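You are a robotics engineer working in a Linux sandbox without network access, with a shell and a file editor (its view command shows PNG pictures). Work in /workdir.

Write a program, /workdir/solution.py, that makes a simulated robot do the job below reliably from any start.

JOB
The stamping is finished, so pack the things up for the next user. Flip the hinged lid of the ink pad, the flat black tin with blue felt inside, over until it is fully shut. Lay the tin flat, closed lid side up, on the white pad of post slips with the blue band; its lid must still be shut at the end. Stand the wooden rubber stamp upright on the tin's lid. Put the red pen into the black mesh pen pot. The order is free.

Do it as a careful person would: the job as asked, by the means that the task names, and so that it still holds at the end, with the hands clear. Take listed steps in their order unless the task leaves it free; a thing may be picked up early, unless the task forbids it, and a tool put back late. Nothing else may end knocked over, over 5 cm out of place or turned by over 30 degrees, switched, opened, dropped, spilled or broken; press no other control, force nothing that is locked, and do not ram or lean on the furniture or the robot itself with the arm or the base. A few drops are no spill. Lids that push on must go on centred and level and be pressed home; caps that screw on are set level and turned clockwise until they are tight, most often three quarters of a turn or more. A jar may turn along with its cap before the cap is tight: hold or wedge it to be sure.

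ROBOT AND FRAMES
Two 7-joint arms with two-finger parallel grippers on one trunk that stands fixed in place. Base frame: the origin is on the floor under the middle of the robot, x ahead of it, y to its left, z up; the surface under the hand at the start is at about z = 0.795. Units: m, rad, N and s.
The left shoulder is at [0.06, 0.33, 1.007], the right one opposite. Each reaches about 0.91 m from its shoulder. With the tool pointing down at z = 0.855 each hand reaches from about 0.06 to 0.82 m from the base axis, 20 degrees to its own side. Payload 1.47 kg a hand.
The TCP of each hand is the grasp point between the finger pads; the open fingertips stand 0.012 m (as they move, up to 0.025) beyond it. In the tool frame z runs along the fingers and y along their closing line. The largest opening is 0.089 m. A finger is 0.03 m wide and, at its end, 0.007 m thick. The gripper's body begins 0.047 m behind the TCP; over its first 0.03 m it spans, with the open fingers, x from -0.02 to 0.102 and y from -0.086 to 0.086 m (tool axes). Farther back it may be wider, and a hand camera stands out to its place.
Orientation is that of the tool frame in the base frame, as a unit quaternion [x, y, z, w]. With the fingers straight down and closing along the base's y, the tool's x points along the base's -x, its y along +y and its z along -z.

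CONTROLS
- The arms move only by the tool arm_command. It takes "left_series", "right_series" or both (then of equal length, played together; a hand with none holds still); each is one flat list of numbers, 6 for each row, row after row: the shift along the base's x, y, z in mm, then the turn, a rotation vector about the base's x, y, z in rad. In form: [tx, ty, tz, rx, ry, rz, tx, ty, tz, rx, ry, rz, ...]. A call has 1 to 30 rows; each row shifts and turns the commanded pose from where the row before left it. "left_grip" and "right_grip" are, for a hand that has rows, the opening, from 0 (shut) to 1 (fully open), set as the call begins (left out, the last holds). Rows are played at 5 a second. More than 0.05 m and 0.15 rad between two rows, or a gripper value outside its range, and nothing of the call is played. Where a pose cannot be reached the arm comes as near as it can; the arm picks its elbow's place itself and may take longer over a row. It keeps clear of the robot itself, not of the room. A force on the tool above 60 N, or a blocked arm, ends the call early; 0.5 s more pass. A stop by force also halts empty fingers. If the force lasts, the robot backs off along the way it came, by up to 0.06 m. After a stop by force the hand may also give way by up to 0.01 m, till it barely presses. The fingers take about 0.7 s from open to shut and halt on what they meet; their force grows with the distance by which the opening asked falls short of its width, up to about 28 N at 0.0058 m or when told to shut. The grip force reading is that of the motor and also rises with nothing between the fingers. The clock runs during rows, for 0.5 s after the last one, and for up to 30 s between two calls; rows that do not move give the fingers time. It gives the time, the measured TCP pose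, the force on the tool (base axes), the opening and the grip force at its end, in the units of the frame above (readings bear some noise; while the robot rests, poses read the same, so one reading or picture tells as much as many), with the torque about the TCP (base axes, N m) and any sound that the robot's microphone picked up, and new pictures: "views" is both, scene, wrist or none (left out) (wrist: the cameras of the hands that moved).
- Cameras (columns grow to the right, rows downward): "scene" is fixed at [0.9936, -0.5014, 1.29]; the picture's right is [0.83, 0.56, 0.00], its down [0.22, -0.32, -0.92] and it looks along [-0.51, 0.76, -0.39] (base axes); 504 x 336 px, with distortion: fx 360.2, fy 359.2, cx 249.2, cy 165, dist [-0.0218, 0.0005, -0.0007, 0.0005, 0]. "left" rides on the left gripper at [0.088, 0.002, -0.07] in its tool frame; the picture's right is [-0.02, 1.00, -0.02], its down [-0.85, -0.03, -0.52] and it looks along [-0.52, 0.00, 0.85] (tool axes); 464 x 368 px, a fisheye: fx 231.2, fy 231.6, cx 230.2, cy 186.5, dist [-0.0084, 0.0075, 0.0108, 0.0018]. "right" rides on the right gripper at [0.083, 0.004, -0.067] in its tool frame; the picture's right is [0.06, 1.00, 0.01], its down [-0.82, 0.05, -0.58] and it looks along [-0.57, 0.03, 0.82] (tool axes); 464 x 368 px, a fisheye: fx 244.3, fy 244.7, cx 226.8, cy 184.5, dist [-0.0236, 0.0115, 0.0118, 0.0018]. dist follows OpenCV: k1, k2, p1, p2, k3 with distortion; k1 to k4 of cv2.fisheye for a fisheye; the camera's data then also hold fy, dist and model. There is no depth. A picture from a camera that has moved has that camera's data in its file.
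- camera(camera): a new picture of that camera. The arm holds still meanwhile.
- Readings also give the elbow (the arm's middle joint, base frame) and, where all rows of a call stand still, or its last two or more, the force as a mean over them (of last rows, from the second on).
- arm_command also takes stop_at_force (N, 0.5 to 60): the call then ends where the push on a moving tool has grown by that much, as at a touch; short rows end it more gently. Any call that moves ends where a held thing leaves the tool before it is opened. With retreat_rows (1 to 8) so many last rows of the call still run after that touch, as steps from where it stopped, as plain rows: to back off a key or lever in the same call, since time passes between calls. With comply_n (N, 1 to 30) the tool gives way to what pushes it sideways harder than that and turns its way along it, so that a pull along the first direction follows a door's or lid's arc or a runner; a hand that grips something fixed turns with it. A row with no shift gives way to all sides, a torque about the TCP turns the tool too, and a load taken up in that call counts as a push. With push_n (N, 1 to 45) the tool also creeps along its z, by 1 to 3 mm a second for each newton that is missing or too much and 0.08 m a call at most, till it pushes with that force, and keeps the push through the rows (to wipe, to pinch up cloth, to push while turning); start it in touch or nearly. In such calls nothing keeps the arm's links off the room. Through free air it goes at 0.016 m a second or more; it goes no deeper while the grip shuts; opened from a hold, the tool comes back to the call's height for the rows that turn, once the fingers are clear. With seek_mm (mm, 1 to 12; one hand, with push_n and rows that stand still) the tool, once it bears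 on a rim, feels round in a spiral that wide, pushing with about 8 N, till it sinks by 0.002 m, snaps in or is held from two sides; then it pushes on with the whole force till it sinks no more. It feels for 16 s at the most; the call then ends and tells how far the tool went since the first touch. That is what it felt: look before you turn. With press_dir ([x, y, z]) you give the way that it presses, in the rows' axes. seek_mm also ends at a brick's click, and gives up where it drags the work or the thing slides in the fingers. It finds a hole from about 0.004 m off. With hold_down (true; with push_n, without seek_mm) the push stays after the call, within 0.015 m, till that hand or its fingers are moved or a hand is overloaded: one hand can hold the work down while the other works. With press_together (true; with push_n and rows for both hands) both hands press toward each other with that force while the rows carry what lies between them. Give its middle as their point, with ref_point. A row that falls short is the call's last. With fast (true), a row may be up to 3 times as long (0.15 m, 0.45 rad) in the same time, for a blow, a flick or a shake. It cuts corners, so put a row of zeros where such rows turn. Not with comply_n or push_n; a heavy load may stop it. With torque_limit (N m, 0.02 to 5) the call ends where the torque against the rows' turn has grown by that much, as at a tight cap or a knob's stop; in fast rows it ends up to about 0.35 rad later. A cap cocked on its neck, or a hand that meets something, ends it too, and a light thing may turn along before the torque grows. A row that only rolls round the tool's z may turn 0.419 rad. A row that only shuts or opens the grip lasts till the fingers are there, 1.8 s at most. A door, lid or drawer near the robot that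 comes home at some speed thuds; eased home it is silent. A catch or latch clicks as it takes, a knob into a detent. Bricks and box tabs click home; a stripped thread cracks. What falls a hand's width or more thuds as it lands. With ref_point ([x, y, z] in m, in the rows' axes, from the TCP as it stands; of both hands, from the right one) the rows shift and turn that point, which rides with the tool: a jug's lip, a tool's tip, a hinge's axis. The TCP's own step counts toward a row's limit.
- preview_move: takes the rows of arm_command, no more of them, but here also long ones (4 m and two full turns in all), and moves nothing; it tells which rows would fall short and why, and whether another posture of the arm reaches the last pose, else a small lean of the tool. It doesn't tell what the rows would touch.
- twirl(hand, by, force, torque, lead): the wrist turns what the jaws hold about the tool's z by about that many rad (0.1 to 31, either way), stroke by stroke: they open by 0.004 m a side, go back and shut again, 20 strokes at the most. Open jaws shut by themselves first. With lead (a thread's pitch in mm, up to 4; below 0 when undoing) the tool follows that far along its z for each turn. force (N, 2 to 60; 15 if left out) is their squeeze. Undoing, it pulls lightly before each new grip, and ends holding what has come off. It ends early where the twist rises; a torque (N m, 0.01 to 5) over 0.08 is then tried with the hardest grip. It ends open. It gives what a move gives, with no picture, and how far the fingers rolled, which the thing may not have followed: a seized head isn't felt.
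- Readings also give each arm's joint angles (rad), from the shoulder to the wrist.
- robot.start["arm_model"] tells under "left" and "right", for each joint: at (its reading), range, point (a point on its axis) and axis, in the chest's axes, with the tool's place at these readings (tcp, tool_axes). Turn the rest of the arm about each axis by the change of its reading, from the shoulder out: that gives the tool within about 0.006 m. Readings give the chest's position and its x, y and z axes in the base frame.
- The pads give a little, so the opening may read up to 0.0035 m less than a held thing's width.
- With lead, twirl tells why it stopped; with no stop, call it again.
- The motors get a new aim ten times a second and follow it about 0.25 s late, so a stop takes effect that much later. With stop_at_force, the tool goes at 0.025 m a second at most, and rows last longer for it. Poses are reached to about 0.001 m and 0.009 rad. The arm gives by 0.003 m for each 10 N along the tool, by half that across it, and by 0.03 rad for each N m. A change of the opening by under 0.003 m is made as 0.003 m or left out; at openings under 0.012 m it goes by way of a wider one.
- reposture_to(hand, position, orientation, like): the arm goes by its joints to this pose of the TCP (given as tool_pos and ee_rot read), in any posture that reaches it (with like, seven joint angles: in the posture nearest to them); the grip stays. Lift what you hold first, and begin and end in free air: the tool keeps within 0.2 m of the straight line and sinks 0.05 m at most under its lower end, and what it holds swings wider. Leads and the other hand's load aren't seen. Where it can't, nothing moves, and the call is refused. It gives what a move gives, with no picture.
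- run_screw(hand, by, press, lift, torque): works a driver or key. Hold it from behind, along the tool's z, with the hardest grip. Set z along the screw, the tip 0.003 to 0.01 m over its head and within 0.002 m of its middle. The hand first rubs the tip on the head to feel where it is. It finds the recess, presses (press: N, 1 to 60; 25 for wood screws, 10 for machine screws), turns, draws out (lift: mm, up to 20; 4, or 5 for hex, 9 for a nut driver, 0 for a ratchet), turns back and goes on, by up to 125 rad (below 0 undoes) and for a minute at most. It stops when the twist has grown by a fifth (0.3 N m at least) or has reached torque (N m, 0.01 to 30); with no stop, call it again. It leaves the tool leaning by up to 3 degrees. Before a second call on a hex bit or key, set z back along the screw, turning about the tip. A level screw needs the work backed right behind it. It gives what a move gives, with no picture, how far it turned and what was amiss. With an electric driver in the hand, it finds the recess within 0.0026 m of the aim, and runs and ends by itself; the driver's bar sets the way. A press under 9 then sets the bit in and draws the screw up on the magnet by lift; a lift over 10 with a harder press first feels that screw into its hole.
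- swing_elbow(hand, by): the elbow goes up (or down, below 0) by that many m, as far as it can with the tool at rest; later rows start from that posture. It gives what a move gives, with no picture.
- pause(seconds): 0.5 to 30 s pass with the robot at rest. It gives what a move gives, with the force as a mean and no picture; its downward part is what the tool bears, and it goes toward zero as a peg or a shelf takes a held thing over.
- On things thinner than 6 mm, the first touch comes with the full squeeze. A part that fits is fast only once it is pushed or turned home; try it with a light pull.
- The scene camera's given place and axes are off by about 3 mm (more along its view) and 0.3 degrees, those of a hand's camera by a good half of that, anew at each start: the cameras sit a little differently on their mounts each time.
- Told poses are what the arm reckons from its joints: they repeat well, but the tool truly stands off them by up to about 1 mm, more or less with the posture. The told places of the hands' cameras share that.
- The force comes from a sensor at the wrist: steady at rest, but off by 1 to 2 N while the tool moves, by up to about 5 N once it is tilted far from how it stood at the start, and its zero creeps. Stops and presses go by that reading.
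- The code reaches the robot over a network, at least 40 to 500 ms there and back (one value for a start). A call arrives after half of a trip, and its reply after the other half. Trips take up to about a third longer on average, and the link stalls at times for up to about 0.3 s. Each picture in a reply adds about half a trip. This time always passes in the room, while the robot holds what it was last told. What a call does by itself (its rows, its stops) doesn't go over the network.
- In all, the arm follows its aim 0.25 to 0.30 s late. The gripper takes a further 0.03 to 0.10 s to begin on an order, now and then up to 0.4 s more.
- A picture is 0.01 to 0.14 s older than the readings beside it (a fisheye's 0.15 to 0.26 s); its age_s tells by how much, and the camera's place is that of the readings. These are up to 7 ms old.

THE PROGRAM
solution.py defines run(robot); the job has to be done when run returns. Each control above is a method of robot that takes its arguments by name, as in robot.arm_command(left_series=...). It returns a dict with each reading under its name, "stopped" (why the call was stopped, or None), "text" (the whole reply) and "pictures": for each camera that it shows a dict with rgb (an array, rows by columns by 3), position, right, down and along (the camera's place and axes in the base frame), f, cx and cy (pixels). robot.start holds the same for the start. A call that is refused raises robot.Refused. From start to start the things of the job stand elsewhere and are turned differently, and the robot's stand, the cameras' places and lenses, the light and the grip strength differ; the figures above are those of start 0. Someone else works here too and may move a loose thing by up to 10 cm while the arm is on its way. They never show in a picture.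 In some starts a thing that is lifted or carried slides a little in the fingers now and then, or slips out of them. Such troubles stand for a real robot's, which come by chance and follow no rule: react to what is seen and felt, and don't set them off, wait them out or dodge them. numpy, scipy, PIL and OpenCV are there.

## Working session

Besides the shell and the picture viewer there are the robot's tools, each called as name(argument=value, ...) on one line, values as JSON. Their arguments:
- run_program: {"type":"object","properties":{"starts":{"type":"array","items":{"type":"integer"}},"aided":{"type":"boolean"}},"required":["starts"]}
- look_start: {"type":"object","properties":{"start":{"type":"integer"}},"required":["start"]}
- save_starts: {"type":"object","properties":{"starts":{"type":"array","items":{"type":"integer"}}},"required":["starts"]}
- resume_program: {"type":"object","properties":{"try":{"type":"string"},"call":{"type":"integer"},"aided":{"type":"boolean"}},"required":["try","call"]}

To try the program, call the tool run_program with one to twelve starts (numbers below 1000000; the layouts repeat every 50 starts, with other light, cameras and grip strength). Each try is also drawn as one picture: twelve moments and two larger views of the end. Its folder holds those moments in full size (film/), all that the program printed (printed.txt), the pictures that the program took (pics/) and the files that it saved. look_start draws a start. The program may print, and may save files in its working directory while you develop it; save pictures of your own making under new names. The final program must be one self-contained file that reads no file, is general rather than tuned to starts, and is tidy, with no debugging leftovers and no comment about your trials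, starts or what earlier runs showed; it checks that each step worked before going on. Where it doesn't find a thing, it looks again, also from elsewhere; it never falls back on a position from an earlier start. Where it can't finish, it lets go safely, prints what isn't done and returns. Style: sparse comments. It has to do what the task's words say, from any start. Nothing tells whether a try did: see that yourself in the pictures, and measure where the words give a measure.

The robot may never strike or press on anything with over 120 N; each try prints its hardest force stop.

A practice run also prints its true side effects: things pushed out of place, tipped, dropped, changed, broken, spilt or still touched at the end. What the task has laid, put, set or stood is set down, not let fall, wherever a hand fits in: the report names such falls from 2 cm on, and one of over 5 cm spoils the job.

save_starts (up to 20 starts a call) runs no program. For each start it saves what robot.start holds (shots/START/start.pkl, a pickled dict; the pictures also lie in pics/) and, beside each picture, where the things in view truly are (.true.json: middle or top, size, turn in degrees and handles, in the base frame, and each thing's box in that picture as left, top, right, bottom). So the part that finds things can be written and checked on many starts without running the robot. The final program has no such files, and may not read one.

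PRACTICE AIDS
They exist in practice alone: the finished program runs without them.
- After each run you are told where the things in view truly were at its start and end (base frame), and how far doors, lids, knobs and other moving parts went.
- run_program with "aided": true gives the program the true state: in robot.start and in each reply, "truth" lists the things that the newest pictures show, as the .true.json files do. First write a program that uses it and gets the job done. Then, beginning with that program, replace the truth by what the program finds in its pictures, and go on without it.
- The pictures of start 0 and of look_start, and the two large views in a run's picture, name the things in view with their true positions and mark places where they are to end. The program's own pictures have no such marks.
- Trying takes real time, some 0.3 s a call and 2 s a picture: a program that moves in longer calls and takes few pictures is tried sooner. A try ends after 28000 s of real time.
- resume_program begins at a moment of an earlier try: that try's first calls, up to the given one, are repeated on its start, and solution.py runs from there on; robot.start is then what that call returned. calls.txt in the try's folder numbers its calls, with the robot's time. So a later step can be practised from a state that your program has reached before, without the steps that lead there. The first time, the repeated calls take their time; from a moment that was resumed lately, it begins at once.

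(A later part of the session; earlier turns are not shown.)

View /workdir/view/a.png

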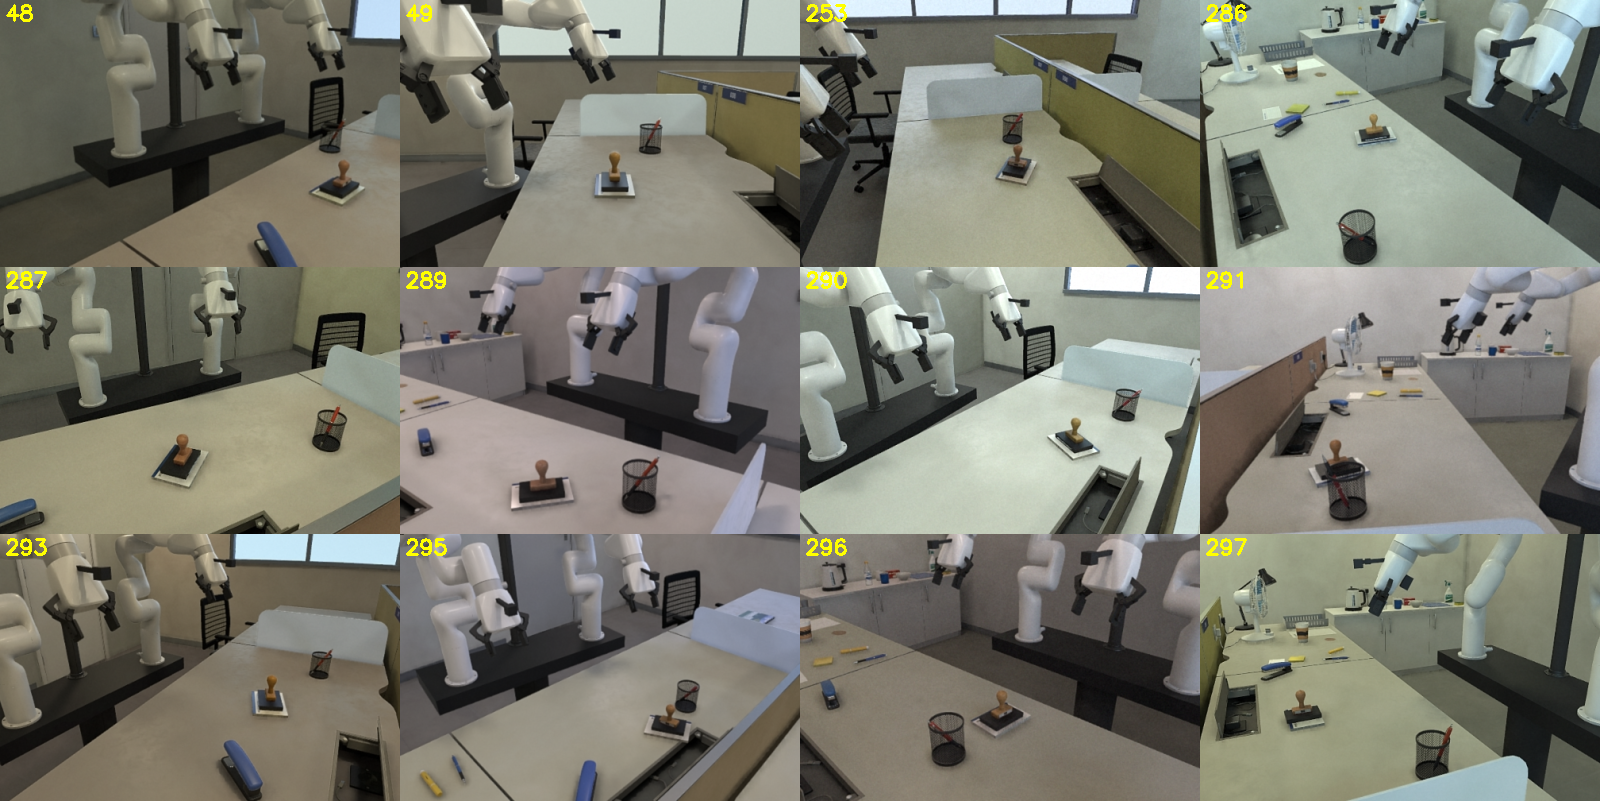

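View /workdir/runs/031_start49/film.png

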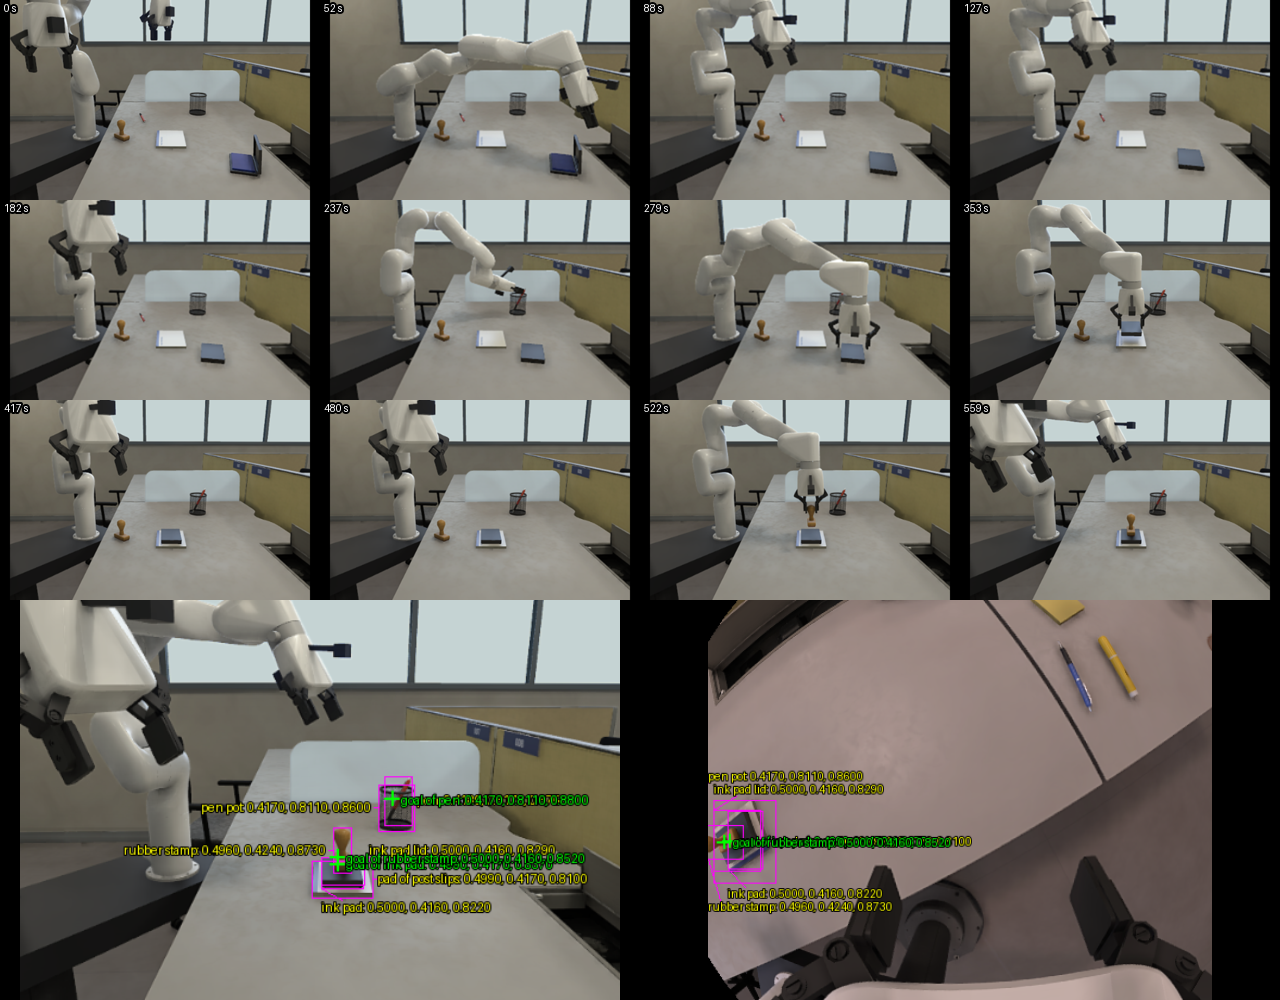

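```bash
cd /workdir && cmp solution.py dev/final_031.py && echo identical && python3 -m py_compile solution.py && echo compiles && wc -l solution.py && grep -nE "open\(|pickle|truth|imwrite|\.save\(|DEBUG" solution.py | head; grep -nE "^\s*#|  # " solution.py | head -40
```

```text
identical
compiles
1817 solution.py
147:# Colour, shape, middle and half extents, as fractions of the thing's size, from the middle of its foot.
366:# Weights on red, green and blue that rise on entering a part of that colour.
375:# Tints that make up for shade on the slips and for blur on their narrow band.
626:    # Furniture may hide a thing from the scene camera, so the hands' cameras count on their own too.
670:# Colours that give a thing away, each with its height, the radius of its blob and how much it may count.
879:        # The arm gives outwards as well as upwards; aiming against both keeps the push plumb.
1378:# Places (ahead, to the left) from which the right and the left hand look over the desk.
```

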